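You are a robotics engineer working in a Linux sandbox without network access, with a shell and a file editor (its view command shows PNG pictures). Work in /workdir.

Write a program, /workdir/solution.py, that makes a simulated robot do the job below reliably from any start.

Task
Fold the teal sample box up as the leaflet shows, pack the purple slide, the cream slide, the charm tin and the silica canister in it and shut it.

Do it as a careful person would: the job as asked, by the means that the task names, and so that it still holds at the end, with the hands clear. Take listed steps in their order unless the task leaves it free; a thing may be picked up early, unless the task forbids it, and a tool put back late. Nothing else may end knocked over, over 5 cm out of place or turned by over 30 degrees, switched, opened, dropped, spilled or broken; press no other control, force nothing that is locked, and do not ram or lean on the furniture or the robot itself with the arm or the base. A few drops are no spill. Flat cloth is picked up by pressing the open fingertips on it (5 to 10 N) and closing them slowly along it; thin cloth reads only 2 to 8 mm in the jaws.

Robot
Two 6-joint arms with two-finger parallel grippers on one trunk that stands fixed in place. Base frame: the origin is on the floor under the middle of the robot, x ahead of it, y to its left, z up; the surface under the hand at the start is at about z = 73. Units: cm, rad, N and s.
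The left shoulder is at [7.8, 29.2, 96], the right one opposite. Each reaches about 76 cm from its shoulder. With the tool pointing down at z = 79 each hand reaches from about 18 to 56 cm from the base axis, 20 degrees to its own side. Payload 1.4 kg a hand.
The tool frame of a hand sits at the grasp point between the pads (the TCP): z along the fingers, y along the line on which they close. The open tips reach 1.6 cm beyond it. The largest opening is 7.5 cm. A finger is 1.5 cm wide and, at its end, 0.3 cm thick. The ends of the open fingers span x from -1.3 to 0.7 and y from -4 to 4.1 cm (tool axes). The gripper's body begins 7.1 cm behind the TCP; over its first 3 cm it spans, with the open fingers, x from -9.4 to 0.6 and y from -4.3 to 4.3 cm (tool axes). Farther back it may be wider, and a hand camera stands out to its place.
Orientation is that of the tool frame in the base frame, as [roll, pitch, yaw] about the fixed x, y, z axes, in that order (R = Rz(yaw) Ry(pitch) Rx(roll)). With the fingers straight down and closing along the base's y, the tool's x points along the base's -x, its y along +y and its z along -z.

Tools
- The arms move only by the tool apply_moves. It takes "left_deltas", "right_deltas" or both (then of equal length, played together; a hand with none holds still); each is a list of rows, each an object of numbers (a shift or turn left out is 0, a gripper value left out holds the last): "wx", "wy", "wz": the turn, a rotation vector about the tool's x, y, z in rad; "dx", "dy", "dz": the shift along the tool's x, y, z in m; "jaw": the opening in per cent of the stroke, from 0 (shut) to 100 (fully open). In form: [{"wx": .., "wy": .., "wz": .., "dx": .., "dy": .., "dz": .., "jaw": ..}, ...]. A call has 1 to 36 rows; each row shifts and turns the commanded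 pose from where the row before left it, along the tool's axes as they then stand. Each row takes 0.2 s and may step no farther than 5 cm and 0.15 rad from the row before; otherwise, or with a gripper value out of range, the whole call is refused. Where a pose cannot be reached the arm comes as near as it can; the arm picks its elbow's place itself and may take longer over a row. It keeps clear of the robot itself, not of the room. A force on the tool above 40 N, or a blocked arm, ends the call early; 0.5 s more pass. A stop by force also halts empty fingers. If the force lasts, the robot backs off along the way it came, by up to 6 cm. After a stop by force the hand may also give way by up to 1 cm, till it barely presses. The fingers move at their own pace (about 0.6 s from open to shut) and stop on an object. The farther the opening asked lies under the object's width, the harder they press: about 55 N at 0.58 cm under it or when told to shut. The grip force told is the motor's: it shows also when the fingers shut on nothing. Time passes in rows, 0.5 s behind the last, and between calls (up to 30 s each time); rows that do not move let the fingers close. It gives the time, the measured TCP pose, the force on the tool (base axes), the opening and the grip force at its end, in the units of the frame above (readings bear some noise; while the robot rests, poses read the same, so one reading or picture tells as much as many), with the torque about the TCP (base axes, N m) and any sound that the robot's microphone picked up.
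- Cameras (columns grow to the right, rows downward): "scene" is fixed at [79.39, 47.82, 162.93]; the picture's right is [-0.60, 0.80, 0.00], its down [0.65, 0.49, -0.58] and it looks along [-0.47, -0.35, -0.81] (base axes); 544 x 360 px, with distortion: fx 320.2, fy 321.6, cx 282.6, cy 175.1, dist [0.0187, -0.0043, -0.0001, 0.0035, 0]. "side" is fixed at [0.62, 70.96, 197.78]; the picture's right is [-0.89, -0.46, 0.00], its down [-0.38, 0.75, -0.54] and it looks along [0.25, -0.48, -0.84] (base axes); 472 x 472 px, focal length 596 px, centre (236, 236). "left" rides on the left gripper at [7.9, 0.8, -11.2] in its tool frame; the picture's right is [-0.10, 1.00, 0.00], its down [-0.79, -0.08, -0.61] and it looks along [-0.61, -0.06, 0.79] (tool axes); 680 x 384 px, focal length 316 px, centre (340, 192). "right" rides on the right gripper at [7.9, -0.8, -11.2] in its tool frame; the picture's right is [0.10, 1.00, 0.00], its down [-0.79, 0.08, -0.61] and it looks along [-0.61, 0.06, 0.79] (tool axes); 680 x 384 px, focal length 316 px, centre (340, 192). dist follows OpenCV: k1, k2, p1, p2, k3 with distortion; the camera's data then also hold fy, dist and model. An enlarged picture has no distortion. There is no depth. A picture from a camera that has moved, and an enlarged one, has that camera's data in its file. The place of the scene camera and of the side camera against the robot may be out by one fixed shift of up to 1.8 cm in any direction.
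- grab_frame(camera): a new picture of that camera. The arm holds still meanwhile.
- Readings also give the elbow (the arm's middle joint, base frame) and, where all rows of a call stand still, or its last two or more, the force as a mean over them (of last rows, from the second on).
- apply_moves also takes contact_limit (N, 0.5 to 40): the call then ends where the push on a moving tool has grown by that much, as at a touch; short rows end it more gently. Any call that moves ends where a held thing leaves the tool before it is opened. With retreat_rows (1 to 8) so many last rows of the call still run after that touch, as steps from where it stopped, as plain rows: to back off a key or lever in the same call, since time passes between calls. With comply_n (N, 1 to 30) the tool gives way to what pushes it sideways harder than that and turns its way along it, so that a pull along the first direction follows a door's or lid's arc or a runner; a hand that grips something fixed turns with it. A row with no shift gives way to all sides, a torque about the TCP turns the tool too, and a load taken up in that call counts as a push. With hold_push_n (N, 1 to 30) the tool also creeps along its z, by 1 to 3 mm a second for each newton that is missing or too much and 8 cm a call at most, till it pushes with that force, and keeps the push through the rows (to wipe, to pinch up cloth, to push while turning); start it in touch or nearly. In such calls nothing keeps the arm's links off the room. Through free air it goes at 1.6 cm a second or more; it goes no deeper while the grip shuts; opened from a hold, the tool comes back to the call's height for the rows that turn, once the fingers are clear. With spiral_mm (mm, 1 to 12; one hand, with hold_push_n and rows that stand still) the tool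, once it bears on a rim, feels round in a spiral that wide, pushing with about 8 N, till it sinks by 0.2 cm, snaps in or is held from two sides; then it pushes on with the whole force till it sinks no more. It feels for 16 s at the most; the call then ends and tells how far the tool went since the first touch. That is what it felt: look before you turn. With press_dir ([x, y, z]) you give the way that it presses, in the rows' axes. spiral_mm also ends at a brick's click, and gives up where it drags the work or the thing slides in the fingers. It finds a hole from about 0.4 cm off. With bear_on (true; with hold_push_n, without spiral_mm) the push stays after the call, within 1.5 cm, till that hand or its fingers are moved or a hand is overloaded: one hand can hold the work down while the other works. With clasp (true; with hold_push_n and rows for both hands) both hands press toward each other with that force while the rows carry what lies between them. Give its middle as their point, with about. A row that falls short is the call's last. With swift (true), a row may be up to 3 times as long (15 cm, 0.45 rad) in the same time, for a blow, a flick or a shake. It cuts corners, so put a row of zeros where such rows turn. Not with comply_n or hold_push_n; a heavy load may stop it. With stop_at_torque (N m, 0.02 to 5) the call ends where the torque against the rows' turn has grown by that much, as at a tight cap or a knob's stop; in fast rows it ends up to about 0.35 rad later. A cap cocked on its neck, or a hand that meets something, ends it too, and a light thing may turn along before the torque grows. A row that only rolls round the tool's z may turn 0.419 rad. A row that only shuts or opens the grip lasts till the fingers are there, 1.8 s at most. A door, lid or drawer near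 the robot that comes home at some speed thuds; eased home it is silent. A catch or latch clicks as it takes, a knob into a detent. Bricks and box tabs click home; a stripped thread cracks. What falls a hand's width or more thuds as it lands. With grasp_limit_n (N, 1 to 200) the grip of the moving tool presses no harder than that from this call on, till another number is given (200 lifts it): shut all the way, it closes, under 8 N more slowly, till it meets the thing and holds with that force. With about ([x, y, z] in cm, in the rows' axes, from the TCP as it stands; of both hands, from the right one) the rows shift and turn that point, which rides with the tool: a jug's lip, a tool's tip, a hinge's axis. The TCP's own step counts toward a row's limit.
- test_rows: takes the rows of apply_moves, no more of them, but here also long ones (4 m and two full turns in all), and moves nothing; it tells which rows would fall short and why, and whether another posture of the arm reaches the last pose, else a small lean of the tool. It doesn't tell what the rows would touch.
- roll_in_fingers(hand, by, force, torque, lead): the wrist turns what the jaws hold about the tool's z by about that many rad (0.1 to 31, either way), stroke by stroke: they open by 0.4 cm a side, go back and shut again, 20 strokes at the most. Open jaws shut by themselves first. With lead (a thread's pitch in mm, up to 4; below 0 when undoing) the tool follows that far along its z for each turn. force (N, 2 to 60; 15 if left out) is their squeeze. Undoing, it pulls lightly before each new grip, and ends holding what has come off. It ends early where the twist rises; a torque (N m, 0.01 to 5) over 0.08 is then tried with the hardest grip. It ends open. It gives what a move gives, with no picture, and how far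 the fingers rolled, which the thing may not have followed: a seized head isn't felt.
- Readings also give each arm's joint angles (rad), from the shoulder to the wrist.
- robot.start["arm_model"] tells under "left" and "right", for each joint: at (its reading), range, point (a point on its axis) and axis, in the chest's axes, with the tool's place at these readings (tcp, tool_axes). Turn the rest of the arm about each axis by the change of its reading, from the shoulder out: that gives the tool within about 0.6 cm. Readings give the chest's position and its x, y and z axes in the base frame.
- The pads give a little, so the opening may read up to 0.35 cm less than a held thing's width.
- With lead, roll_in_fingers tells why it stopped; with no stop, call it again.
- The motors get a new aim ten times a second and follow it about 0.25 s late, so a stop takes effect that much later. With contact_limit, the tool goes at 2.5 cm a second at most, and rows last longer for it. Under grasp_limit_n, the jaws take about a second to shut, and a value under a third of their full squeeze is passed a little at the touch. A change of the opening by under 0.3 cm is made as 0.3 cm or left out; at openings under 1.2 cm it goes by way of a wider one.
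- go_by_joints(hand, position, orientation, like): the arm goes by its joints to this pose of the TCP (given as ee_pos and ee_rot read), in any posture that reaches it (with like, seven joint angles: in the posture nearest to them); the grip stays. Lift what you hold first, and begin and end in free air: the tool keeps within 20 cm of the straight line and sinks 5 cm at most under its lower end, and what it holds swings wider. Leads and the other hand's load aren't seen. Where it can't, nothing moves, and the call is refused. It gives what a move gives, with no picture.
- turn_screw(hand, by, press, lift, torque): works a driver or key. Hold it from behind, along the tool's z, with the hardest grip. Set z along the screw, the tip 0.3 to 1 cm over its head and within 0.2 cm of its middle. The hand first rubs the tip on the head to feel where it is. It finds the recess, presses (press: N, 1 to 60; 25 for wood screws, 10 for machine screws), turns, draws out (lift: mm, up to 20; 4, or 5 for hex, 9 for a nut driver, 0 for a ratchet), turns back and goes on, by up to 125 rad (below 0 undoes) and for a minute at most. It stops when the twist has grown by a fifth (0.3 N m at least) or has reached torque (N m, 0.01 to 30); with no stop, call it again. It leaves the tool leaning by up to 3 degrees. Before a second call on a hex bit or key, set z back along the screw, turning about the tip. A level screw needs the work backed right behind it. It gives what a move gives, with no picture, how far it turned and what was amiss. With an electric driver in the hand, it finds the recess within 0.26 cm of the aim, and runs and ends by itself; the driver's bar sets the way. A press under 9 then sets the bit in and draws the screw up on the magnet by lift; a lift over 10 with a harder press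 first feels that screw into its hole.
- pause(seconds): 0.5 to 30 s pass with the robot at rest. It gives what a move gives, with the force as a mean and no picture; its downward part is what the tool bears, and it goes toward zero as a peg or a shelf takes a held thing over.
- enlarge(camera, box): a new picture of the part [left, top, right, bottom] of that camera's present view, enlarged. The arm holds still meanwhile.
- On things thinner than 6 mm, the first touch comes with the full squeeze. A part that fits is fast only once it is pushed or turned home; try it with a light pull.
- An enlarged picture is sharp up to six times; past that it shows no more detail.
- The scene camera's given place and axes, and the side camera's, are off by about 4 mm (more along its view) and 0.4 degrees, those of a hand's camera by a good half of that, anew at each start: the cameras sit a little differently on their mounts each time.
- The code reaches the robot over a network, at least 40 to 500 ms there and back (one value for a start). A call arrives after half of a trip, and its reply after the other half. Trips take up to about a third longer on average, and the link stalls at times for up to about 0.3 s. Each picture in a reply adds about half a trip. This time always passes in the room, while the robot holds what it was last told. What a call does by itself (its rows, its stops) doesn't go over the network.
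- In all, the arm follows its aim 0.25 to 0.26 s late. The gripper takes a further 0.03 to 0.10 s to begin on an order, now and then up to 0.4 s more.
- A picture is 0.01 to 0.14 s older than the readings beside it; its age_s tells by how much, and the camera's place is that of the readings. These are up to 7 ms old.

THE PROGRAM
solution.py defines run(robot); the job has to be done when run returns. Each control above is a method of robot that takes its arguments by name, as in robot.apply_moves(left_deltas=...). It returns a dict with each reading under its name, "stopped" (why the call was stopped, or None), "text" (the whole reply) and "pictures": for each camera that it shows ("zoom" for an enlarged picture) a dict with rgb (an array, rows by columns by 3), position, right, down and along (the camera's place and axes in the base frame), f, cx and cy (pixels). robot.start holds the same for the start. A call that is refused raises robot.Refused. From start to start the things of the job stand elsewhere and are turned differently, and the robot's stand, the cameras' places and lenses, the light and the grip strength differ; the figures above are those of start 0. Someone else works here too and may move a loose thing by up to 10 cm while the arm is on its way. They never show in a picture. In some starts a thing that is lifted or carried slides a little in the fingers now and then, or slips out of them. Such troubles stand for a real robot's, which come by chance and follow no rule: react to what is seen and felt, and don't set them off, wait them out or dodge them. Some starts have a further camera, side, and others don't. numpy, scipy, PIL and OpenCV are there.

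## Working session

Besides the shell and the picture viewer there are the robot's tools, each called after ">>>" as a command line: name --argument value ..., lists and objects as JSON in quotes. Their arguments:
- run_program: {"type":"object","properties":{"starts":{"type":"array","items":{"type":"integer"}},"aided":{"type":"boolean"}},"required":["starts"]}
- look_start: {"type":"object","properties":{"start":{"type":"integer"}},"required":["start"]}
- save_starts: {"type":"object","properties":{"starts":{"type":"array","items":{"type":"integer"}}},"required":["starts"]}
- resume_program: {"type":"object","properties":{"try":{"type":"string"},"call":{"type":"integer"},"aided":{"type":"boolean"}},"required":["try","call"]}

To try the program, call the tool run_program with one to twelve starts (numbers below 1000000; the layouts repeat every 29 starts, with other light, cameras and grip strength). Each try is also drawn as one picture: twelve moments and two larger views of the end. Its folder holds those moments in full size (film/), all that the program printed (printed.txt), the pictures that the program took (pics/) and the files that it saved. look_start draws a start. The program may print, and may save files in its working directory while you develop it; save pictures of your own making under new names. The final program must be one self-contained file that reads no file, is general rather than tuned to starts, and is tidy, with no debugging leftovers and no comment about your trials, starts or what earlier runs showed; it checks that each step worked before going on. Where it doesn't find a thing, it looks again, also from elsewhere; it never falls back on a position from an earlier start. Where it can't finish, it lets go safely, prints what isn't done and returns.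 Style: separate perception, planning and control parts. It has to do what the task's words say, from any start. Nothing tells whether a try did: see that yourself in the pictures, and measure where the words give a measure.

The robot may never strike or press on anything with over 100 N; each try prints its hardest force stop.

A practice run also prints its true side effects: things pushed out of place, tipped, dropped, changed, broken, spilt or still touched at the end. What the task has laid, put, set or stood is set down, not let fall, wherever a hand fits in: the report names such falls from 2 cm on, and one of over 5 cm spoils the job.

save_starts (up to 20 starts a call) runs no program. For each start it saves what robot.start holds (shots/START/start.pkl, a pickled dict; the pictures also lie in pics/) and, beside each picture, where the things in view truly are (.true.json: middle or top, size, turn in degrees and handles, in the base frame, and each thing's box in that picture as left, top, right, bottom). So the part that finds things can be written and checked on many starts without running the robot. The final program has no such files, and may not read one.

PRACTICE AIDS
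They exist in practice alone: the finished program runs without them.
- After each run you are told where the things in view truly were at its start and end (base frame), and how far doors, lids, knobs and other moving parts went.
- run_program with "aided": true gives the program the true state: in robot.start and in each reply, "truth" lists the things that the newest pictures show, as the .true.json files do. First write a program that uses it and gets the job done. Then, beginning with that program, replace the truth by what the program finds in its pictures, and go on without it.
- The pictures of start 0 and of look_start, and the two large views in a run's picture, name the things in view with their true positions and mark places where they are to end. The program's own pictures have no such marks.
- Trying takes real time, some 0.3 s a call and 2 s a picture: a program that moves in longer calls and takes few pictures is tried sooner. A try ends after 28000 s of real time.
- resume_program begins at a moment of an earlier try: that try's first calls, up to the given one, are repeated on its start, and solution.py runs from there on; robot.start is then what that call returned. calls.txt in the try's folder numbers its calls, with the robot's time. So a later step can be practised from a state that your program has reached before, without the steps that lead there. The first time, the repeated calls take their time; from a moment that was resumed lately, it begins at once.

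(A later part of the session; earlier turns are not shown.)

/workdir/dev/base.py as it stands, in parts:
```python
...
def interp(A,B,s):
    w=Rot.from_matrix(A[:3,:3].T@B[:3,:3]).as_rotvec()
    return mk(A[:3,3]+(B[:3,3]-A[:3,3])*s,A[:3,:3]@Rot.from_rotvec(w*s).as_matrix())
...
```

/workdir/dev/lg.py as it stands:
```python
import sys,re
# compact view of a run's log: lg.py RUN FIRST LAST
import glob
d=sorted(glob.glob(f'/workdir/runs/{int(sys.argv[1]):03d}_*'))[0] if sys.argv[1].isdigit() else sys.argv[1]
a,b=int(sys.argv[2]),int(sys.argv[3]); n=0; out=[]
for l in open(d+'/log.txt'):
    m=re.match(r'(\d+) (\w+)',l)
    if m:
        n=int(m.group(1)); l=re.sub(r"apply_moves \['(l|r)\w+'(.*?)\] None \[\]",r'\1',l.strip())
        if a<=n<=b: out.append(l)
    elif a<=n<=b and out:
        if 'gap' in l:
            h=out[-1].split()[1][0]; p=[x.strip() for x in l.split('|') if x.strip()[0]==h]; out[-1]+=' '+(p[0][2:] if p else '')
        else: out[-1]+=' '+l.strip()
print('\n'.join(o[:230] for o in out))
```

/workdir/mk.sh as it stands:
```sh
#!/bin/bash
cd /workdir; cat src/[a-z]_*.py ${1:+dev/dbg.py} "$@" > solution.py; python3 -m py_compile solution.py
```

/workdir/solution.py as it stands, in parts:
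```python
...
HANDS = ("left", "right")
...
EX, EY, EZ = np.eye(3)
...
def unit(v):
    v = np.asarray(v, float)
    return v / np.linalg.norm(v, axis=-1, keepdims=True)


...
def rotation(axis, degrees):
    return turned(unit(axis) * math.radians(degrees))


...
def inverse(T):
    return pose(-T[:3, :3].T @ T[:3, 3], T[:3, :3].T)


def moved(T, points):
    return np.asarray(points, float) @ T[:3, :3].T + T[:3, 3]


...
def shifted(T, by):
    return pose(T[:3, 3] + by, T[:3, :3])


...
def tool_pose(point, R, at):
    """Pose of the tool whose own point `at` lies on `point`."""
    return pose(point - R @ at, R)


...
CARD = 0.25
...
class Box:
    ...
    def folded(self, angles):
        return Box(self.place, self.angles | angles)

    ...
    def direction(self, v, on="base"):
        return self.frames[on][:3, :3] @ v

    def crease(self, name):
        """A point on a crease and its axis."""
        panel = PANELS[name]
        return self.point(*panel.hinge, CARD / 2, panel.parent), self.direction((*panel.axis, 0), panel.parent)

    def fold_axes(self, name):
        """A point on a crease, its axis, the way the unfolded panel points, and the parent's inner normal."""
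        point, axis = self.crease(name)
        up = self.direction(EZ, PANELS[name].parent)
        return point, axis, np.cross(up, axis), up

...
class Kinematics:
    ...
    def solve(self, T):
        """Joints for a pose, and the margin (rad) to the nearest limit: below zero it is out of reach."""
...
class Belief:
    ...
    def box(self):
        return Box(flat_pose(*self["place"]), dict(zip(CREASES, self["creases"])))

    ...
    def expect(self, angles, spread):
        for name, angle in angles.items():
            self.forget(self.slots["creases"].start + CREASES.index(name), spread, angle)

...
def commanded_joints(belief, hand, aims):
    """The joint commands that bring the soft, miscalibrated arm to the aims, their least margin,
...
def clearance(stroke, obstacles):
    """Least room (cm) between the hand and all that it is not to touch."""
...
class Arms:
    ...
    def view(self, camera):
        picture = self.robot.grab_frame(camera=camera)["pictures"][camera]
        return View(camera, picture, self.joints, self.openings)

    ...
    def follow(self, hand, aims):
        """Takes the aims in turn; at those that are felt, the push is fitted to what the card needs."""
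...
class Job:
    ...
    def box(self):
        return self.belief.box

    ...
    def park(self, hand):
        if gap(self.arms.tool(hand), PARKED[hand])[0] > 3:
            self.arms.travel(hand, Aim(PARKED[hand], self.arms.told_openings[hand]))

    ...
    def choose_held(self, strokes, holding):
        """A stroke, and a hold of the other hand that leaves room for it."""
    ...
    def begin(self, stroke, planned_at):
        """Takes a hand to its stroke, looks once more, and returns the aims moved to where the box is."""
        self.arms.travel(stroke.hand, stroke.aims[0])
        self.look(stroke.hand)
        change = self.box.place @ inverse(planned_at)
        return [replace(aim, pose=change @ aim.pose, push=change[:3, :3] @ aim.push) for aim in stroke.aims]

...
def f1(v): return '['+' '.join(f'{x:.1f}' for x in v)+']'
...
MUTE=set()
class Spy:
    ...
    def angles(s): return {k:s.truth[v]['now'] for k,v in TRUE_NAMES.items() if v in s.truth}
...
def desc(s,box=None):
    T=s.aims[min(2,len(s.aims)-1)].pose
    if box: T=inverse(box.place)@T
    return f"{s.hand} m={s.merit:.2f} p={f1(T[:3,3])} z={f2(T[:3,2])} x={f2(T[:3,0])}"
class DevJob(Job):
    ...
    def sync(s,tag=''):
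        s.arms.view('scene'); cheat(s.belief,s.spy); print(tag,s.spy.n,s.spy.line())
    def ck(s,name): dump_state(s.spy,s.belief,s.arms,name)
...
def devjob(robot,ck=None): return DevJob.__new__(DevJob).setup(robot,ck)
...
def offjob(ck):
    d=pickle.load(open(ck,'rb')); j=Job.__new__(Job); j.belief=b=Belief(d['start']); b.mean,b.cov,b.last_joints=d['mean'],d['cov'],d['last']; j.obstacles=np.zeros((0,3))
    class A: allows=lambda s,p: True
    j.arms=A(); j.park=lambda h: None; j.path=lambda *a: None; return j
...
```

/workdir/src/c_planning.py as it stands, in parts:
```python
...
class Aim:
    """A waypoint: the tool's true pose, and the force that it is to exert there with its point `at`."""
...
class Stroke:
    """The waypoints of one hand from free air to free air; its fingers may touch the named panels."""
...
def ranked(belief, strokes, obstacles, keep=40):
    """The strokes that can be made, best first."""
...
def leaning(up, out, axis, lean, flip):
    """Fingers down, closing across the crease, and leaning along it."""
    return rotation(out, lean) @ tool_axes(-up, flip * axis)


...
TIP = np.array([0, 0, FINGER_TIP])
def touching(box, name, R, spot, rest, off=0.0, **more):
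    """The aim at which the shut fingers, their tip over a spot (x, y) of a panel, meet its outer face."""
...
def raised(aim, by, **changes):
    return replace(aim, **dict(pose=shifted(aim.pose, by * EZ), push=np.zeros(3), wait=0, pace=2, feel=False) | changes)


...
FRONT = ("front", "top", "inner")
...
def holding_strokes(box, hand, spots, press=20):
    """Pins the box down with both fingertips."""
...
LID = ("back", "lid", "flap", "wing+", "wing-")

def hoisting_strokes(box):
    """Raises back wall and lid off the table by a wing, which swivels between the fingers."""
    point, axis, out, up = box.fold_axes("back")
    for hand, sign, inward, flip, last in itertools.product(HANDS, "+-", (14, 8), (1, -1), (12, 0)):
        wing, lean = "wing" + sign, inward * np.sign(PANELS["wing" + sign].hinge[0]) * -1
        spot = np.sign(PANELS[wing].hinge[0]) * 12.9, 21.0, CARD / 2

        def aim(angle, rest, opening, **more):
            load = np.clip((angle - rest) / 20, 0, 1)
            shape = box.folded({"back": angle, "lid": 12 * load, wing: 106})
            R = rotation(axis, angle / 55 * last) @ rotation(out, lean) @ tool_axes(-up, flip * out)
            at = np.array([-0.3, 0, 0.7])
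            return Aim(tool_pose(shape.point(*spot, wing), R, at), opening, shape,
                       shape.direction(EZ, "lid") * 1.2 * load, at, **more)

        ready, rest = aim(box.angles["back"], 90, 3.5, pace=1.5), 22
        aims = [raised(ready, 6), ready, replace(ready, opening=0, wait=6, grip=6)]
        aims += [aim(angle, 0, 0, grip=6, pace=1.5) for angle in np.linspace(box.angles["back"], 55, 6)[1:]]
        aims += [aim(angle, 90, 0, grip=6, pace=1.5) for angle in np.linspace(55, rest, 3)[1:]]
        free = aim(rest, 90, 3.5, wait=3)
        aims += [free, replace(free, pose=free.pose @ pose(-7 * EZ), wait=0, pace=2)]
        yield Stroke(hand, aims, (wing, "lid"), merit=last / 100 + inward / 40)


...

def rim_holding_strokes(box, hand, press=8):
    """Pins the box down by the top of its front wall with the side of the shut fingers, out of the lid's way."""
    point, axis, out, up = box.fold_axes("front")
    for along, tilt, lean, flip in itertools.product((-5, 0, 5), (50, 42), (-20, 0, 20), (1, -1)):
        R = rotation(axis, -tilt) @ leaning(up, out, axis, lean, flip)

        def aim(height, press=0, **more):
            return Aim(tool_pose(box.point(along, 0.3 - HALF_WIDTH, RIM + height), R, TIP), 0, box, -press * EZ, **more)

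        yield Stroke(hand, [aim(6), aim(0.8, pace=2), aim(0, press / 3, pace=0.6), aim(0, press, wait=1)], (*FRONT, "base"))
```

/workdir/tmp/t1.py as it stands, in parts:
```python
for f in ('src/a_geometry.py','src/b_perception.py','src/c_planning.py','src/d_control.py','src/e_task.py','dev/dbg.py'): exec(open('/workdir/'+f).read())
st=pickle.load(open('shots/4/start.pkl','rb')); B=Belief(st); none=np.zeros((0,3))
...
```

```bash
cd /workdir && cp src/c_planning.py dev/c_planning_old.py && python - <<'E'
s=open('src/c_planning.py').read()
i=s.index('def hoisting_strokes'); k=s.index('def rim_holding_strokes')
s=s[:i]+'''def raising_strokes(box):
    """Raises the back wall, and the lid with it, by pushing on the slanting flap."""
    point, axis, out, up = box.fold_axes("back")
    first = {name: box.angles[name] for name in ("back", "lid", "flap")}
    for hand, along, tilt, lean, flip in itertools.product(HANDS, (-4, 0, 4), (52, 44), (-35, -20, 0, 20, 35), (1, -1)):
        def aim(angle, load, **more):
            R = rotation(axis, -np.interp(angle, (20, 90), (tilt, 30))) @ leaning(up, out, axis, lean, flip)
            shape = box.folded({"back": angle, "lid": first["lid"] + 10 * load, "flap": first["flap"] + 8 * load})
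            return replace(touching(shape, "flap", R, (along, 30.0), 0, **more), push=1.2 * load * shape.direction(EZ, "flap"))

        ready = aim(first["back"], 0, off=1.5)
        ready = replace(ready, pose=shifted(ready.pose, out + 1.0 * up))
        aims = [raised(ready, 5), ready, aim(first["back"], 0)]
        aims += [aim(angle, 1, pace=1.3) for angle in np.linspace(first["back"], 94, 9)]
        aims += [aim(angle, load, pace=1.5) for angle, load in ((75, 0.6), (58, 0.3), (42, 0))] + [aim(40, 0, off=2.5)]
        yield Stroke(hand, aims + [raised(aims[-1], 5)], LID, merit=(tilt - 52) / 50 - abs(lean) / 100 - abs(along) / 30)


def on_lid(box, R, along, back, lid, press=0.0, **more):
    """The aim at which the shut fingers hold the lid at these angles, and press that much harder than it takes."""
    spot = along, np.interp(back + lid, (45, 140), (23, 19.5))
    aim = touching(box.folded({"back": back, "lid": lid}), "lid", R, spot, 0, **more)
    return replace(aim, push=aim.push + press * unit(aim.push))


def shutting_strokes(box):
    """Pushes back wall and lid over from behind till the lid begins to come down."""
    point, axis, out, up = box.fold_axes("back")
    back, lid = box.angles["back"], box.angles["lid"]
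    for hand, along, tilt, lean, flip in itertools.product(HANDS, (-4, 0, 4), (35, 25), (-35, -20, 0, 20, 35), (1, -1)):
        def aim(back, lid, **more):
            R = rotation(axis, -np.interp(back + lid, (20, 120), (52, tilt))) @ leaning(up, out, axis, lean, flip)
            return on_lid(box, R, along, back, lid, **more)

        ready = aim(back, lid, off=2)
        aims = [raised(ready, 5), replace(ready, push=np.zeros(3))]
        aims += [aim(*angles, pace=1.2) for angles in np.linspace((back, lid), (90, max(lid, 18)), 6)] + [aim(90, 32)]
        yield Stroke(hand, aims, LID, merit=-abs(lean) / 100 - abs(along) / 30)


def tucking_strokes(box, hand):
    """Bends the springy flap in over the front wall and brings its edge down behind it."""
    point, axis, out, up = box.fold_axes("front")
    lid, flap = box.angles["lid"], box.angles["flap"]
    course = [(lid + (63 - lid) * share, flap + (104 - flap) * share) for share in np.linspace(0, 1, 6)] + [(70, 103), (76, 101)]
    for along, tilt, lean, flip in itertools.product((-3, 0, 3), (55, 48, 40), (-20, 0, 20), (1, -1)):
        R = rotation(axis, -tilt) @ leaning(up, out, axis, lean, flip)

        def aim(lid, angle, **more):
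            return touching(box.folded({"back": 88, "lid": lid, "flap": angle}), "flap", R, (along, 30.4), flap, **more)

        ready = aim(lid, flap, off=2)
        aims = [raised(ready, 3), ready] + [aim(*angles, pace=0.6) for angles in course]
        aims += [replace(aims[-1], pose=shifted(aims[-1].pose, 4 * out + up), push=np.zeros(3))]
        yield Stroke(hand, aims, (*LID, *FRONT), merit=tilt / 50 - abs(lean) / 100 - abs(along) / 20)


'''+s[k:]
open('src/c_planning.py','w').write(s)
E
cat > dev/y1.py <<'E'
FL=lambda box,h: holding_strokes(box,h,[(x,y) for x in(-4,0,4) for y in(-4,-2,0)],12)
MUTE|={*FRONT,'side+','side-','front ear+','front ear-','back ear+','back ear-'}
NM=['back','lid','flap']
def show(j,i,a=None):
    j.arms.view('scene'); t=j.spy.angles(); print(i,*([round(a.box.angles[n]) for n in NM] if a else []),'|',*[round(t[n]) for n in NM],f1(j.spy.place()),end=' ;; ')
def run(robot):
    j=devjob(robot,'/workdir/runs/073_start4/ck_flap.pkl'); j.sync()
    place=j.box.place; st,ho=j.choose_held(raising_strokes(j.box),FL); print(desc(st,j.box),'|',desc(ho,j.box))
    pin=j.begin(ho,place); j.arms.follow(ho.hand,pin); aims=j.begin(st,place)
    for i,a in enumerate(aims): j.arms.follow(st.hand,[a]); show(j,i,a)
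    print(); j.park(st.hand); j.arms.follow(ho.hand,pin[-2::-1]); j.park(ho.hand); j.sync(); j.ck('up')
    place=j.box.place; st,ho=j.choose_held(shutting_strokes(j.box),rim_holding_strokes); print(desc(st,j.box),'|',desc(ho,j.box))
    pin=j.begin(ho,place); j.arms.follow(ho.hand,pin); aims=j.begin(st,place)
    for i,a in enumerate(aims): j.arms.follow(st.hand,[a]); show(j,i,a)
    j.arms.follow(ho.hand,[pin[2],pin[1],replace(pin[1],pose=shifted(pin[1].pose,-6*j.box.direction(EY)))]); show(j,'free'); j.sync(); j.ck('half')
E
./mk.sh dev/y1.py; cat > tmp/t3.py <<'E'
exec(open('/workdir/solution.py').read())
j=offjob('/workdir/runs/073_start4/ck_flap.pkl')
def t(n,g,h):
    try: st,ho=j.choose_held(g,h); print(n,desc(st,j.box),'|',desc(ho,j.box)); return st
    except Unfinished as e: print(n,e)
st=t('raise',raising_strokes(j.box),FL)
for a in st.aims[:5]: print(f1(moved(inverse(j.box.place)@a.pose,TIP)),f1(a.at))
j.belief.expect({'back':45,'lid':3},1)
t('shut',shutting_strokes(j.box),rim_holding_strokes)
j.belief.expect({'back':88,'lid':55},1)
r=ranked(j.belief,tucking_strokes(j.box,'left'),j.obstacles); print(len(r),desc(r[0],j.box))
for a in r[0].aims: print(f1(moved(inverse(j.box.place)@a.pose,TIP)),f1(a.at),f1(a.push),f1(moved(inverse(j.box.place),a.box.point(0,32.87,0,'flap'))))
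E
python tmp/t3.py
```

```text
raise right m=0.00 p=[0.0 31.2 2.1] z=[0.00 -0.79 -0.62] x=[1.00 0.00 0.00] | left m=-0.03 p=[4.0 -2.5 1.8] z=[-0.03 0.50 -0.87] x=[0.05 -0.86 -0.50]
[0.0 32.0 6.1] [0.5 1.1 -0.9]
[0.0 32.0 1.1] [0.5 1.1 -0.9]
[0.0 29.9 1.1] [0.5 1.1 -0.9]
[0.0 28.9 4.4] [0.5 0.3 1.6]
[0.0 27.6 8.6] [-0.1 0.3 1.6]
shut right m=-0.04 p=[0.0 20.4 11.3] z=[0.00 -0.73 -0.68] x=[1.00 -0.00 0.00] | left m=0.00 p=[0.5 -8.4 7.3] z=[-0.34 0.63 -0.70] x=[0.94 0.23 -0.25]
19 left m=1.10 p=[0.0 -7.4 15.5] z=[0.00 0.82 -0.57] x=[1.00 0.00 0.00]
[0.0 -6.5 19.5] [-1.3 0.3 1.6] [0.0 0.0 0.0] [0.0 -8.5 13.9]
[0.0 -6.5 16.5] [-1.3 0.3 1.6] [-0.0 -0.0 -0.0] [0.0 -8.5 13.9]
[0.0 -6.1 14.5] [-1.3 0.3 1.6] [-0.0 -0.0 -0.0] [0.0 -8.5 13.9]
[-0.0 -6.2 13.6] [-0.1 0.3 1.6] [-0.0 -0.5 -1.1] [-0.0 -8.4 12.5]
[0.0 -6.2 12.7] [0.5 0.3 1.6] [-0.1 -1.4 -2.0] [-0.0 -8.1 11.2]
[-0.0 -6.0 11.9] [0.5 0.3 1.6] [-0.1 -2.8 -2.4] [-0.0 -7.6 10.0]
[-0.0 -5.8 11.2] [-0.1 -0.3 1.6] [-0.2 -4.2 -2.2] [-0.0 -6.9 9.0]
[-0.0 -5.5 10.6] [0.5 -0.3 1.6] [-0.2 -4.6 -1.2] [-0.0 -6.1 8.2]
[-0.0 -6.0 8.9] [0.5 -0.3 1.6] [-0.2 -4.7 -0.7] [-0.0 -6.3 6.5]
[0.0 -6.4 7.5] [0.5 -0.3 1.6] [-0.2 -4.7 -0.4] [-0.0 -6.4 5.0]
[0.0 -10.4 8.5] [0.5 -0.3 1.6] [0.0 0.0 0.0] [-0.0 -6.4 5.0]
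```

>>> resume_program --try "073_start4" --call 457 --aided true

```text
start 4: the program crashed; ended at 1236 s after 45 calls; force stops 0; side effects: none; picture: runs/074_start4/film.png
truly, at the start (base frame, cm): teal sample box middle [41.2, 5.8, 73.1], turned -179.0 degrees; purple slide middle [29.1, 44.7, 75.2], turned -108.0 degrees; teal sample box inside top [41.2, 5.6, 73.3], turned -179.0 degrees; cream slide middle [52.5, 45.4, 75.2], turned 34.0 degrees; charm tin middle [26.9, -25.5, 74.1], turned 13.0 degrees; silica canister middle [43.0, -36.8, 74.5], turned 57.0 degrees; teal sample box inner wall middle [41.0, 22.9, 73.1], turned to -0.0 degrees (shut 90.0, open 0.0); teal sample box right front ear middle [27.5, 15.8, 73.1], turned to -0.0 degrees (shut 90.0, open 0.0); teal sample box wall top middle [41.0, 19.7, 73.1], turned to -0.0 degrees (shut 90.0, open 0.0); teal sample box front wall middle [41.1, 16.4, 73.1], turned to -0.0 degrees (shut 90.0, open 0.0); teal sample box right side middle [27.6, 5.6, 73.1], turned to 0.0 degrees (shut 90.0, open 0.0); teal sample box right back ear middle [27.8, -4.7, 73.1], turned to 0.0 degrees (shut 90.0, open 0.0); teal sample box right lid wing middle [29.1, -15.5, 73.1], turned to 0.0 degrees (shut 90.0, open 0.0); teal sample box left front ear middle [54.7, 16.2, 73.1], turned to -0.0 degrees (shut 90.0, open 0.0); teal sample box back wall middle [41.4, -4.8, 73.1], turned to -0.0 degrees (shut 90.0, open 0.0); teal sample box lid middle [41.5, -14.9, 73.1], turned to -0.0 degrees (shut 90.0, open 0.0)
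truly, at the end (base frame, cm): teal sample box middle [37.7, 8.4, 73.1], turned 177.0 degrees; purple slide middle [29.1, 44.7, 75.2], turned -108.0 degrees; teal sample box inside top [37.7, 8.2, 73.3], turned 177.0 degrees; cream slide middle [52.5, 45.4, 75.2], turned 34.0 degrees; charm tin middle [26.0, -25.6, 74.1], turned 19.0 degrees; silica canister middle [43.0, -36.8, 74.5], turned 57.0 degrees; teal sample box lid flap middle [36.2, -21.1, 75.2], turned to 49.3 degrees (shut 90.0, open 0.0); teal sample box wall top middle [38.1, 15.7, 79.1], turned to 83.6 degrees (shut 90.0, open 0.0); teal sample box front wall middle [38.1, 16.1, 76.1], turned to 89.6 degrees (shut 90.0, open 0.0); teal sample box inner wall middle [38.1, 15.4, 76.2], turned to 95.6 degrees (shut 90.0, open 0.0); teal sample box right lid wing middle [26.6, -12.1, 75.5], turned to 94.5 degrees (shut 90.0, open 0.0); teal sample box right side middle [27.1, 9.0, 76.1], turned to 90.2 degrees (shut 90.0, open 0.0); teal sample box lid middle [36.7, -12.3, 73.3], turned to -0.9 degrees (shut 90.0, open 0.0); teal sample box left lid wing middle [46.7, -13.2, 75.5], turned to 93.4 degrees (shut 90.0, open 0.0); teal sample box left side middle [48.3, 7.9, 76.1], turned to 90.2 degrees (shut 90.0, open 0.0); teal sample box right back ear middle [29.7, 1.8, 76.1], turned to 95.7 degrees (shut 90.0, open 0.0)
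truly, parts that move: teal sample box inner wall turns from 90 (shut) to 0 (open) degrees: -0 at the start, -0 to 95.7 on the way, 95.6 at the end; teal sample box right front ear turns from 90 (shut) to 0 (open) degrees: -0 at the start, -0 to -0 on the way, -0 at the end; teal sample box wall top turns from 90 (shut) to 0 (open) degrees: -0 at the start, -0 to 83.6 on the way, 83.6 at the end; teal sample box front wall turns from 90 (shut) to 0 (open) degrees: -0 at the start, -0 to 89.8 on the way, 89.6 at the end; teal sample box right side turns from 90 (shut) to 0 (open) degrees: 0 at the start, 0 to 90.3 on the way, 90.2 at the end; teal sample box right back ear turns from 90 (shut) to 0 (open) degrees: 0 at the start, 0 to 172 on the way, 95.7 at the end; teal sample box right lid wing turns from 90 (shut) to 0 (open) degrees: 0 at the start, 0 to 94.6 on the way, 94.5 at the end; teal sample box left front ear turns from 90 (shut) to 0 (open) degrees: -0 at the start, -0 to 89.6 on the way, 89.6 at the end
 458 [37.7 8.4 177.0] flap=47 w+=94 w-=93
right m=0.00 p=[0.0 31.2 2.1] z=[0.00 -0.79 -0.62] x=[1.00 0.00 0.00] | left m=-0.03 p=[4.0 -2.5 1.8] z=[-0.03 0.50 -0.87] x=[0.05 -0.86 -0.50]
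0 0 0 47 | 0 0 47 [37.7 8.4 177.0] ;; 1 0 0 47 | 0 0 47 [37.7 8.4 177.0] ;; 2 0 0 47 | 0 0 47 [37.7 8.4 177.0] ;; 3 0 10 55 | 4 4 50 [37.7 8.4 177.0] ;; 4 12 10 55 | 11 9 53 [37.7 8.4 177.0] ;; 5 24 10 55 | 19 13 56 [37.7 8.4 177.0] ;; 6 35 10 55 | 1 -1 49 [37.7 8.4 177.0] ;; 7 47 10 55 | 1 -1 49 [37.7 8.4 177.0] ;; 8 59 10 55 | 1 -1 49 [37.7 8.4 177.0] ;; 9 70 10 55 | 1 -1 49 [37.7 8.4 177.0] ;; 10 82 10 55 | 1 -1 49 [37.7 8.4 177.0] ;; 11 94 10 55 | 1 -1 49 [37.7 8.4 177.0] ;; 12 75 6 52 | 1 -1 49 [37.7 8.4 177.0] ;; 13 58 3 49 | 1 -1 49 [37.7 8.4 177.0] ;; 14 42 0 47 | 1 -1 49 [37.7 8.4 177.0] ;; 15 40 0 47 | 1 -1 49 [37.7 8.4 177.0] ;; 16 40 0 47 | 1 -1 49 [37.7 8.4 177.0] ;; 
 502 [37.7 8.4 177.0] back=1? lid=-1 flap=49 w+=94 w-=93
CK up call 502
solution.py:34: RuntimeWarning: invalid value encountered in divide
  return v / np.linalg.norm(v, axis=-1, keepdims=True)
Traceback (most recent call last):
  File "solution.py", line 1460, in run
    place=j.box.place; st,ho=j.choose_held(shutting_strokes(j.box),rim_holding_strokes); print(desc(st,j.box),'|',desc(ho,j.box))
                             ~~~~~~~~~~~~~^^^^^^^^^^^^^^^^^^^^^^^^^^^^^^^^^^^^^^^^^^^^^
  File "solution.py", line 1296, in choose_held
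    raise Unfinished("no way to reach with both hands")
<run_path>.Unfinished: no way to reach with both hands
```

```bash
cd /workdir && python dev/lg.py 74 466 480 | cut -c1-170; python - <<'E'
import cv2,glob
f=sorted(glob.glob('/workdir/runs/074_start4/pics/*scene.png'))
ims=[cv2.resize(cv2.imread(x)[90:290,160:420],None,fx=2,fy=2,interpolation=cv2.INTER_CUBIC) for x in f[5:8]]
cv2.imwrite('tmp/a.png',cv2.hconcat(ims))
E
```

```text
467 r [37.7 8.4 177.0] flap=47 w+=94 w-=93? gap 0.2 0d F[-2.0 0.0 1.7] w0.0
469 r [37.7 8.4 177.0] flap=47 w+=94 w-=93 gap 0.4 0d F[0.8 -0.1 -0.7] w0.0
471 r [37.7 8.4 177.0] back=4 lid=4 flap=50 w+=94 w-=93 gap 0.7 1d F[1.3 -2.6 -1.6] w0.0
473 r [37.7 8.4 177.0] back=11 lid=9 flap=53 w+=94 w-=93 gap 0.8 1d F[1.8 -5.0 -2.4] w0.0
475 r [37.7 8.4 177.0] back=19 lid=13 flap=56 w+=94 w-=93 gap 0.8 1d F[3.0 -4.0 -2.1] w0.0
477 r [37.7 8.4 177.0] back=1 lid=-1 flap=49 w+=94? w-=93? gap 0.4 1d F[0.8 -0.4 -0.5] w0.0
479 r [37.7 8.4 177.0] back=1 lid=-1 flap=49? w+=94 w-=93? gap 0.4 1d F[-0.2 -1.0 -1.9] w0.0
```

View /workdir/tmp/a.png

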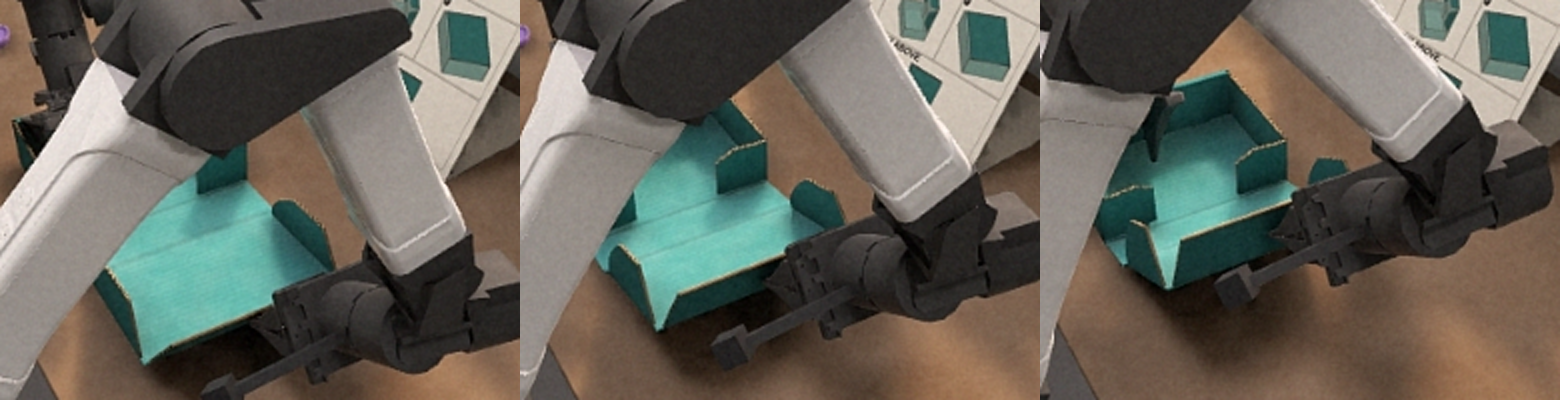

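```bash
cd /workdir && python - <<'E'
s=open('src/c_planning.py').read()
i=s.index('def raising_strokes'); k=s.index('def tucking_strokes')
s=s[:i]+'''def on_lid(box, R, along, back, lid, press=0.0, **more):
    """The aim at which the shut fingers hold the lid at these angles, and press that much harder than it takes."""
    spot = along, np.interp(back + lid, (30, 80, 140), (24, 22.5, 19.5))
    aim = touching(box.folded({"back": back, "lid": lid}), "lid", R, spot, -20, **more)
    return replace(aim, push=aim.push + press * unit(aim.push))


def lid_pushes(box, R, along, end):
    """Aims that get behind the lid and push it to these angles of back wall and lid; R has the fingers upright."""
    def aim(back, lid, **more):
        tilt = np.interp(back + lid, (20, 120), (52, 30))
        return on_lid(box, rotation(box.crease("back")[1], -tilt) @ R, along, back, lid, **more)

    first = box.angles["back"], box.angles["lid"]
    ready = aim(*first, off=2.5, pace=2)
    ready = replace(ready, push=np.zeros(3))
    behind = replace(ready, pose=shifted(ready.pose, 4 * box.direction(EY)))
    course = [*np.linspace(first, (90, max(first[1], 14)), 6), end]
    return [raised(behind, 6), behind, ready] + [aim(*angles, pace=1.3) for angles in course]


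def raising_strokes(box):
    """Hoists the lid by its flap till the fingers can get behind it, then pushes the back wall upright."""
    point, axis, out, up = box.fold_axes("back")
    first = np.array([box.angles[name] for name in ("back", "lid", "flap")])
    for hand, along, lean, flip in itertools.product(HANDS, (-4, 0, 4), (-30, -15, 0, 15, 30), (1, -1)):
        upright = leaning(up, out, axis, lean, flip)

        def on_flap(angles, opening, lift=0.0, back=0.0, **more):
            shape = box.folded(dict(zip(("back", "lid", "flap"), angles)))
            R = rotation(axis, min(sum(angles), 90) - 90) @ upright
            return Aim(tool_pose(shape.point(along, 30.3 + back, CARD / 2, "flap"), R, TIP), opening, shape,
                       lift * shape.direction(EZ, "lid"), **more)

        taken, top, rest = first + (0, 0, 12), np.array([60, 4, 32]), np.array([25, 2, first[2]])
        aims = [on_flap(taken, 3.2, back=8), on_flap(taken, 3.2, back=3, pace=2), on_flap(taken, 3.2),
                on_flap(taken, 0, wait=6, grip=10)]
        aims += [on_flap(angles, 0, 1, grip=10, pace=1.5) for angles in np.linspace(taken, top, 7)[1:]]
        aims += [on_flap(angles, 0, grip=10, pace=1.5) for angles in np.linspace(top, rest, 4)[1:]]
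        aims += [on_flap(rest, 3.2, wait=3), on_flap(rest, 3.2, back=4.5, pace=2)]
        pushes = lid_pushes(aims[-1].box, upright, along, (90, 18))
        aims += pushes + [replace(aim, push=aim.push / 2, pace=2) for aim in pushes[-3:2:-1]]
        aims += [replace(aims[-1], pose=shifted(aims[-1].pose, 4 * out), push=np.zeros(3))]
        yield Stroke(hand, aims + [raised(aims[-1], 8)], LID, merit=-abs(lean) / 100 - abs(along) / 30)


def shutting_strokes(box):
    """Pushes back wall and lid over from behind till the lid begins to come down."""
    point, axis, out, up = box.fold_axes("back")
    for hand, along, lean, flip in itertools.product(HANDS, (-4, 0, 4), (-30, -15, 0, 15, 30), (1, -1)):
        aims = lid_pushes(box, leaning(up, out, axis, lean, flip), along, (90, 32))
        yield Stroke(hand, aims, LID, merit=-abs(lean) / 100 - abs(along) / 30)


'''+s[k:]
open('src/c_planning.py','w').write(s)
E
./mk.sh dev/y1.py; cat > tmp/t3.py <<'E'
exec(open('/workdir/solution.py').read())
j=offjob('/workdir/runs/073_start4/ck_flap.pkl')
def t(n,g,h):
    try: st,ho=j.choose_held(g,h); print(n,desc(st,j.box),'|',desc(ho,j.box)); return st
    except Unfinished as e: print(n,e)
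st=t('raise',raising_strokes(j.box),FL)
print(*[f1(moved(inverse(j.box.place)@a.pose,TIP)[1:]) for a in st.aims])
j.belief.expect({'back':45,'lid':3},1)
t('shut',shutting_strokes(j.box),rim_holding_strokes)
E
python tmp/t3.py
```

```text
raise no way to reach with both handsTraceback (most recent call last):
  File "/workdir/tmp/t3.py", line 7, in <module>
    print(*[f1(moved(inverse(j.box.place)@a.pose,TIP)[1:]) for a in st.aims])
                                                                    ^^^^^^^
AttributeError: 'NoneType' object has no attribute 'aims'
```

```bash
cd /workdir && cat >> dev/dbg.py <<'E'
def why(j,strokes,n=6):
    out=[]
    for s in strokes:
        s.joints,m,strain=commanded_joints(j.belief,s.hand,s.aims)
        ms=j.belief.arms[s.hand].solve(np.array([a.pose for a in s.aims]))[1]
        cs=[clearance(replace(s,aims=[a]),j.obstacles) for a in s.aims] if m>0 else [-9]
        out.append((min(m,.05)+min(min(cs),.5)/100,f"{desc(s,j.box)} margin {m:.2f}@{ms.argmin()} strain {strain:.2f} clear {min(cs):.1f}@{np.argmin(cs)}"))
    for _,l in sorted(out,reverse=True)[:n]: print(l)
E
./mk.sh dev/y1.py; cat > tmp/t4.py <<'E'
exec(open('/workdir/solution.py').read())
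j=offjob('/workdir/runs/073_start4/ck_flap.pkl')
why(j,raising_strokes(j.box))
st=[s for s in raising_strokes(j.box) if s.hand=='right'][14]
print(*[f1(moved(inverse(j.box.place)@a.pose,TIP)[1:]) for a in st.aims])
E
python tmp/t4.py
```

```text
right m=0.00 p=[0.0 30.0 3.6] z=[-0.00 -0.52 -0.86] x=[1.00 -0.00 -0.00] margin 0.18@9 strain 1.00 clear -0.1@18
right m=-0.13 p=[4.0 30.0 3.6] z=[-0.00 -0.52 -0.86] x=[1.00 -0.00 -0.00] margin 0.25@9 strain 1.00 clear -0.1@18
right m=-0.13 p=[-4.0 30.0 3.6] z=[-0.00 -0.52 -0.86] x=[1.00 -0.00 -0.00] margin 0.07@9 strain 1.00 clear -0.1@18
right m=-0.43 p=[-3.2 29.8 3.4] z=[-0.50 -0.45 -0.74] x=[0.87 -0.26 -0.43] margin 0.51@18 strain 1.00 clear -0.1@18
right m=-0.30 p=[0.8 29.8 3.4] z=[-0.50 -0.45 -0.74] x=[0.87 -0.26 -0.43] margin 0.35@18 strain 1.00 clear -0.1@18
right m=-0.28 p=[-3.6 29.9 3.5] z=[-0.26 -0.50 -0.83] x=[0.97 -0.13 -0.22] margin 0.44@9 strain 1.00 clear -0.1@18
[33.3 9.1] [30.7 4.8] [29.1 2.2] [29.1 2.2] [28.6 6.0] [27.3 9.7] [25.4 13.0] [23.0 16.0] [20.0 18.6] [16.6 20.5] [20.5 18.2] [23.8 15.1] [26.4 11.5] [26.4 11.5] [27.7 15.8] [28.7 8.8] [28.7 2.8] [24.7 2.8] [23.5 5.0] [21.0 9.2] [17.3 12.4] [13.3 14.1] [9.6 14.4] [6.1 13.6] [5.6 13.3] [9.6 14.4] [13.3 14.1] [17.3 12.4] [21.0 9.2] [23.5 5.0] [27.5 5.0] [27.5 13.0]
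```

```bash
cd /workdir && python - <<'E'
s=open('src/c_planning.py').read()
s=s.replace("(30, 80, 140), (24, 22.5, 19.5))","(30, 80, 140), (25.2, 23, 19.5))")
s=s.replace("shifted(ready.pose, 4 * box.direction(EY))","shifted(ready.pose, 5 * box.direction(EY))").replace("return [raised(behind, 6), behind, ready]","return [raised(behind, 11), behind, ready]")
open('src/c_planning.py','w').write(s)
E
./mk.sh dev/y1.py; python tmp/t3.py
```

```text
raise right m=-0.04 p=[0.0 30.0 3.6] z=[-0.00 -0.52 -0.86] x=[1.00 -0.00 -0.00] | left m=-0.03 p=[4.0 -2.5 1.8] z=[-0.03 0.50 -0.87] x=[0.05 -0.86 -0.50]
[33.3 9.1] [30.7 4.8] [29.1 2.2] [29.1 2.2] [28.6 6.0] [27.3 9.7] [25.4 13.0] [23.0 16.0] [20.0 18.6] [16.6 20.5] [20.5 18.2] [23.8 15.1] [26.4 11.5] [26.4 11.5] [27.7 15.8] [30.4 14.9] [30.4 3.9] [25.4 3.9] [24.3 6.1] [21.5 10.2] [17.6 13.1] [13.4 14.6] [9.6 14.8] [6.0 13.9] [5.5 13.6] [9.6 14.8] [13.4 14.6] [17.6 13.1] [21.5 10.2] [24.3 6.1] [28.3 6.1] [28.3 14.1]
shut right m=0.00 p=[0.0 23.0 11.0] z=[-0.00 -0.72 -0.70] x=[1.00 -0.00 -0.00] | left m=0.00 p=[0.5 -8.4 7.3] z=[-0.34 0.63 -0.70] x=[0.94 0.23 -0.25]
```

>>> resume_program --try "073_start4" --call 457 --aided true

```text
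start 4: the program ran to its end; ended at 1282 s after 104 calls; force stops 0; side effects: sample box lid is still touched; picture: runs/075_start4/film.png
truly, at the start (base frame, cm): teal sample box middle [41.2, 5.8, 73.1], turned -179.0 degrees; purple slide middle [29.1, 44.7, 75.2], turned -108.0 degrees; teal sample box inside top [41.2, 5.6, 73.3], turned -179.0 degrees; cream slide middle [52.5, 45.4, 75.2], turned 34.0 degrees; charm tin middle [26.9, -25.5, 74.1], turned 13.0 degrees; silica canister middle [43.0, -36.8, 74.5], turned 57.0 degrees; teal sample box inner wall middle [41.0, 22.9, 73.1], turned to -0.0 degrees (shut 90.0, open 0.0); teal sample box right front ear middle [27.5, 15.8, 73.1], turned to -0.0 degrees (shut 90.0, open 0.0); teal sample box wall top middle [41.0, 19.7, 73.1], turned to -0.0 degrees (shut 90.0, open 0.0); teal sample box front wall middle [41.1, 16.4, 73.1], turned to -0.0 degrees (shut 90.0, open 0.0); teal sample box right side middle [27.6, 5.6, 73.1], turned to 0.0 degrees (shut 90.0, open 0.0); teal sample box right back ear middle [27.8, -4.7, 73.1], turned to 0.0 degrees (shut 90.0, open 0.0); teal sample box right lid wing middle [29.1, -15.5, 73.1], turned to 0.0 degrees (shut 90.0, open 0.0); teal sample box left front ear middle [54.7, 16.2, 73.1], turned to -0.0 degrees (shut 90.0, open 0.0); teal sample box back wall middle [41.4, -4.8, 73.1], turned to -0.0 degrees (shut 90.0, open 0.0); teal sample box lid middle [41.5, -14.9, 73.1], turned to -0.0 degrees (shut 90.0, open 0.0)
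truly, at the end (base frame, cm): teal sample box middle [38.2, 25.4, 73.1], turned 179.0 degrees; purple slide middle [29.1, 44.7, 75.2], turned -108.0 degrees; teal sample box inside top [38.2, 25.3, 73.3], turned 179.0 degrees; cream slide middle [52.5, 45.4, 75.2], turned 34.0 degrees; charm tin middle [26.0, -25.6, 74.1], turned 19.0 degrees; silica canister middle [43.0, -36.8, 74.5], turned 57.0 degrees; teal sample box lid flap middle [37.9, 4.0, 90.2], turned to 47.1 degrees (shut 90.0, open 0.0); teal sample box lid middle [37.9, 8.7, 82.5], turned to 1.8 degrees (shut 90.0, open 0.0); teal sample box back wall middle [38.0, 15.7, 75.2], turned to 45.0 degrees (shut 90.0, open 0.0); teal sample box left back ear middle [45.8, 18.0, 76.1], turned to 90.9 degrees (shut 90.0, open 0.0); teal sample box right back ear middle [30.4, 18.5, 76.1], turned to 95.4 degrees (shut 90.0, open 0.0); teal sample box wall top middle [38.3, 32.8, 79.1], turned to 83.6 degrees (shut 90.0, open 0.0); teal sample box inner wall middle [38.3, 32.4, 76.2], turned to 95.6 degrees (shut 90.0, open 0.0); teal sample box right lid wing middle [27.9, 10.2, 84.3], turned to 92.5 degrees (shut 90.0, open 0.0); teal sample box left side middle [48.8, 25.3, 76.1], turned to 90.2 degrees (shut 90.0, open 0.0); teal sample box front wall middle [38.3, 33.1, 76.1], turned to 89.6 degrees (shut 90.0, open 0.0)
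truly, parts that move: teal sample box inner wall turns from 90 (shut) to 0 (open) degrees: -0 at the start, -0 to 95.6 on the way, 95.6 at the end; teal sample box right front ear turns from 90 (shut) to 0 (open) degrees: -0 at the start, -0 to -0 on the way, -0 at the end; teal sample box wall top turns from 90 (shut) to 0 (open) degrees: -0 at the start, -0 to 83.7 on the way, 83.6 at the end; teal sample box front wall turns from 90 (shut) to 0 (open) degrees: -0 at the start, -0 to 89.6 on the way, 89.6 at the end; teal sample box right side turns from 90 (shut) to 0 (open) degrees: 0 at the start, 0 to 90.2 on the way, 90.2 at the end; teal sample box right back ear turns from 90 (shut) to 0 (open) degrees: 0 at the start, 0 to 95.7 on the way, 95.4 at the end; teal sample box right lid wing turns from 90 (shut) to 0 (open) degrees: 0 at the start, 0 to 94.5 on the way, 92.5 at the end; teal sample box left front ear turns from 90 (shut) to 0 (open) degrees: -0 at the start, -0 to 89.6 on the way, 89.6 at the end
 458 [37.7 8.4 177.0] flap=47 w+=94 w-=93
right m=-0.04 p=[0.0 30.0 3.6] z=[-0.00 -0.52 -0.86] x=[1.00 -0.00 -0.00] | left m=-0.03 p=[4.0 -2.5 1.8] z=[-0.03 0.50 -0.87] x=[0.05 -0.86 -0.50]
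0 0 0 59 | 0 0 47 [37.7 8.4 177.0] ;; 1 0 0 59 | 0 0 47 [37.7 8.4 177.0] ;; 2 0 0 59 | 0 0 47 [37.7 8.4 177.0] ;; 3 0 0 59 | 0 1 57 [37.7 8.4 177.0] ;; 4 10 1 54 | 0 5 52 [37.7 8.4 177.0] ;; 5 20 1 50 | 0 10 47 [37.7 8.4 177.0] ;; 6 30 2 45 | 0 11 43 [37.7 8.3 177.0] ;; 7 40 3 41 | 34 11 37 [37.7 8.3 177.0] ;; 8 50 3 36 | 45 11 33 [37.7 8.3 177.0] ;; 9 60 4 32 | 57 10 24 [37.7 8.3 177.0] ;; 10 48 3 37 | 45 7 38 [37.7 8.3 177.0] ;; 11 37 3 42 | 35 4 43 [37.7 8.3 177.0] ;; 12 25 2 47 | 35 2 47 [37.7 8.3 177.0] ;; 13 25 2 47 | 35 0 47 [37.7 8.3 177.0] ;; 14 25 2 47 | 18 0 47 [37.7 8.3 177.0] ;; 15 25 2 47 | 18 0 47 [37.7 8.3 177.0] ;; 16 25 2 47 | 18 0 47 [37.7 8.3 177.0] ;; 17 25 2 47 | 18 0 47 [37.7 8.3 177.0] ;; 18 25 2 47 | 18 0 47 [37.7 8.3 177.0] ;; 19 38 4 47 | 18 4 47 [37.8 8.3 177.0] ;; 20 51 7 47 | 18 7 47 [37.8 8.3 177.0] ;; 21 64 9 47 | 64 8 47 [37.8 8.3 177.0] ;; 22 77 12 47 | 80 8 47 [37.8 8.3 177.0] ;; 23 90 14 47 | 90 13 47 [37.8 8.3 177.0] ;; 24 90 18 47 | 90 15 47 [37.8 8.3 177.0] ;; 25 77 12 47 | 80 6 47 [37.8 8.3 177.0] ;; 26 64 9 47 | 67 5 47 [37.8 8.3 177.0] ;; 27 51 7 47 | 67 3 47 [37.8 8.3 177.0] ;; 28 38 4 47 | 67 2 47 [37.8 8.3 177.0] ;; 29 25 2 47 | 67 1 47 [37.8 8.3 177.0] ;; 30 25 2 47 | 36 1 47 [37.8 8.3 177.0] ;; 31 25 2 47 | 36 1 47 [37.8 8.3 177.0] ;; 
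 532 [37.8 8.3 177.0] back=36? lid=1 flap=47 w+=92 w-=93
CK up call 532
right m=0.00 p=[-0.0 25.3 8.0] z=[0.00 -0.75 -0.66] x=[1.00 -0.00 0.00] | left m=0.00 p=[0.5 -8.4 7.3] z=[-0.34 0.63 -0.70] x=[0.94 0.23 -0.25]
0 36 1 47 | 35 1 47 [37.8 8.4 177.0] ;; 1 36 1 47 | 35 1 47 [37.8 8.4 177.0] ;; 2 36 1 47 | 35 1 47 [37.8 8.4 177.0] ;; 3 36 1 47 | 35 1 47 [37.8 8.4 177.0] ;; 4 46 3 47 | 47 1 47 [37.8 8.4 177.0] ;; 5 57 6 47 | 58 3 47 [37.8 8.4 177.0] ;; 6 68 9 47 | 72 4 47 [37.8 8.4 177.0] ;; 7 79 11 47 | 83 5 47 [37.8 8.4 177.0] ;; 8 90 14 47 | 48 2 47 [38.1 23.1 179.0] ;; 9 90 32 47 | 45 2 47 [38.2 25.4 179.0] ;; free | 45 2 47 [38.2 25.4 179.0] ;;  561 [38.2 25.4 179.0] back=45 lid=2 flap=47 w+=92 w-=93?
CK half call 561
```

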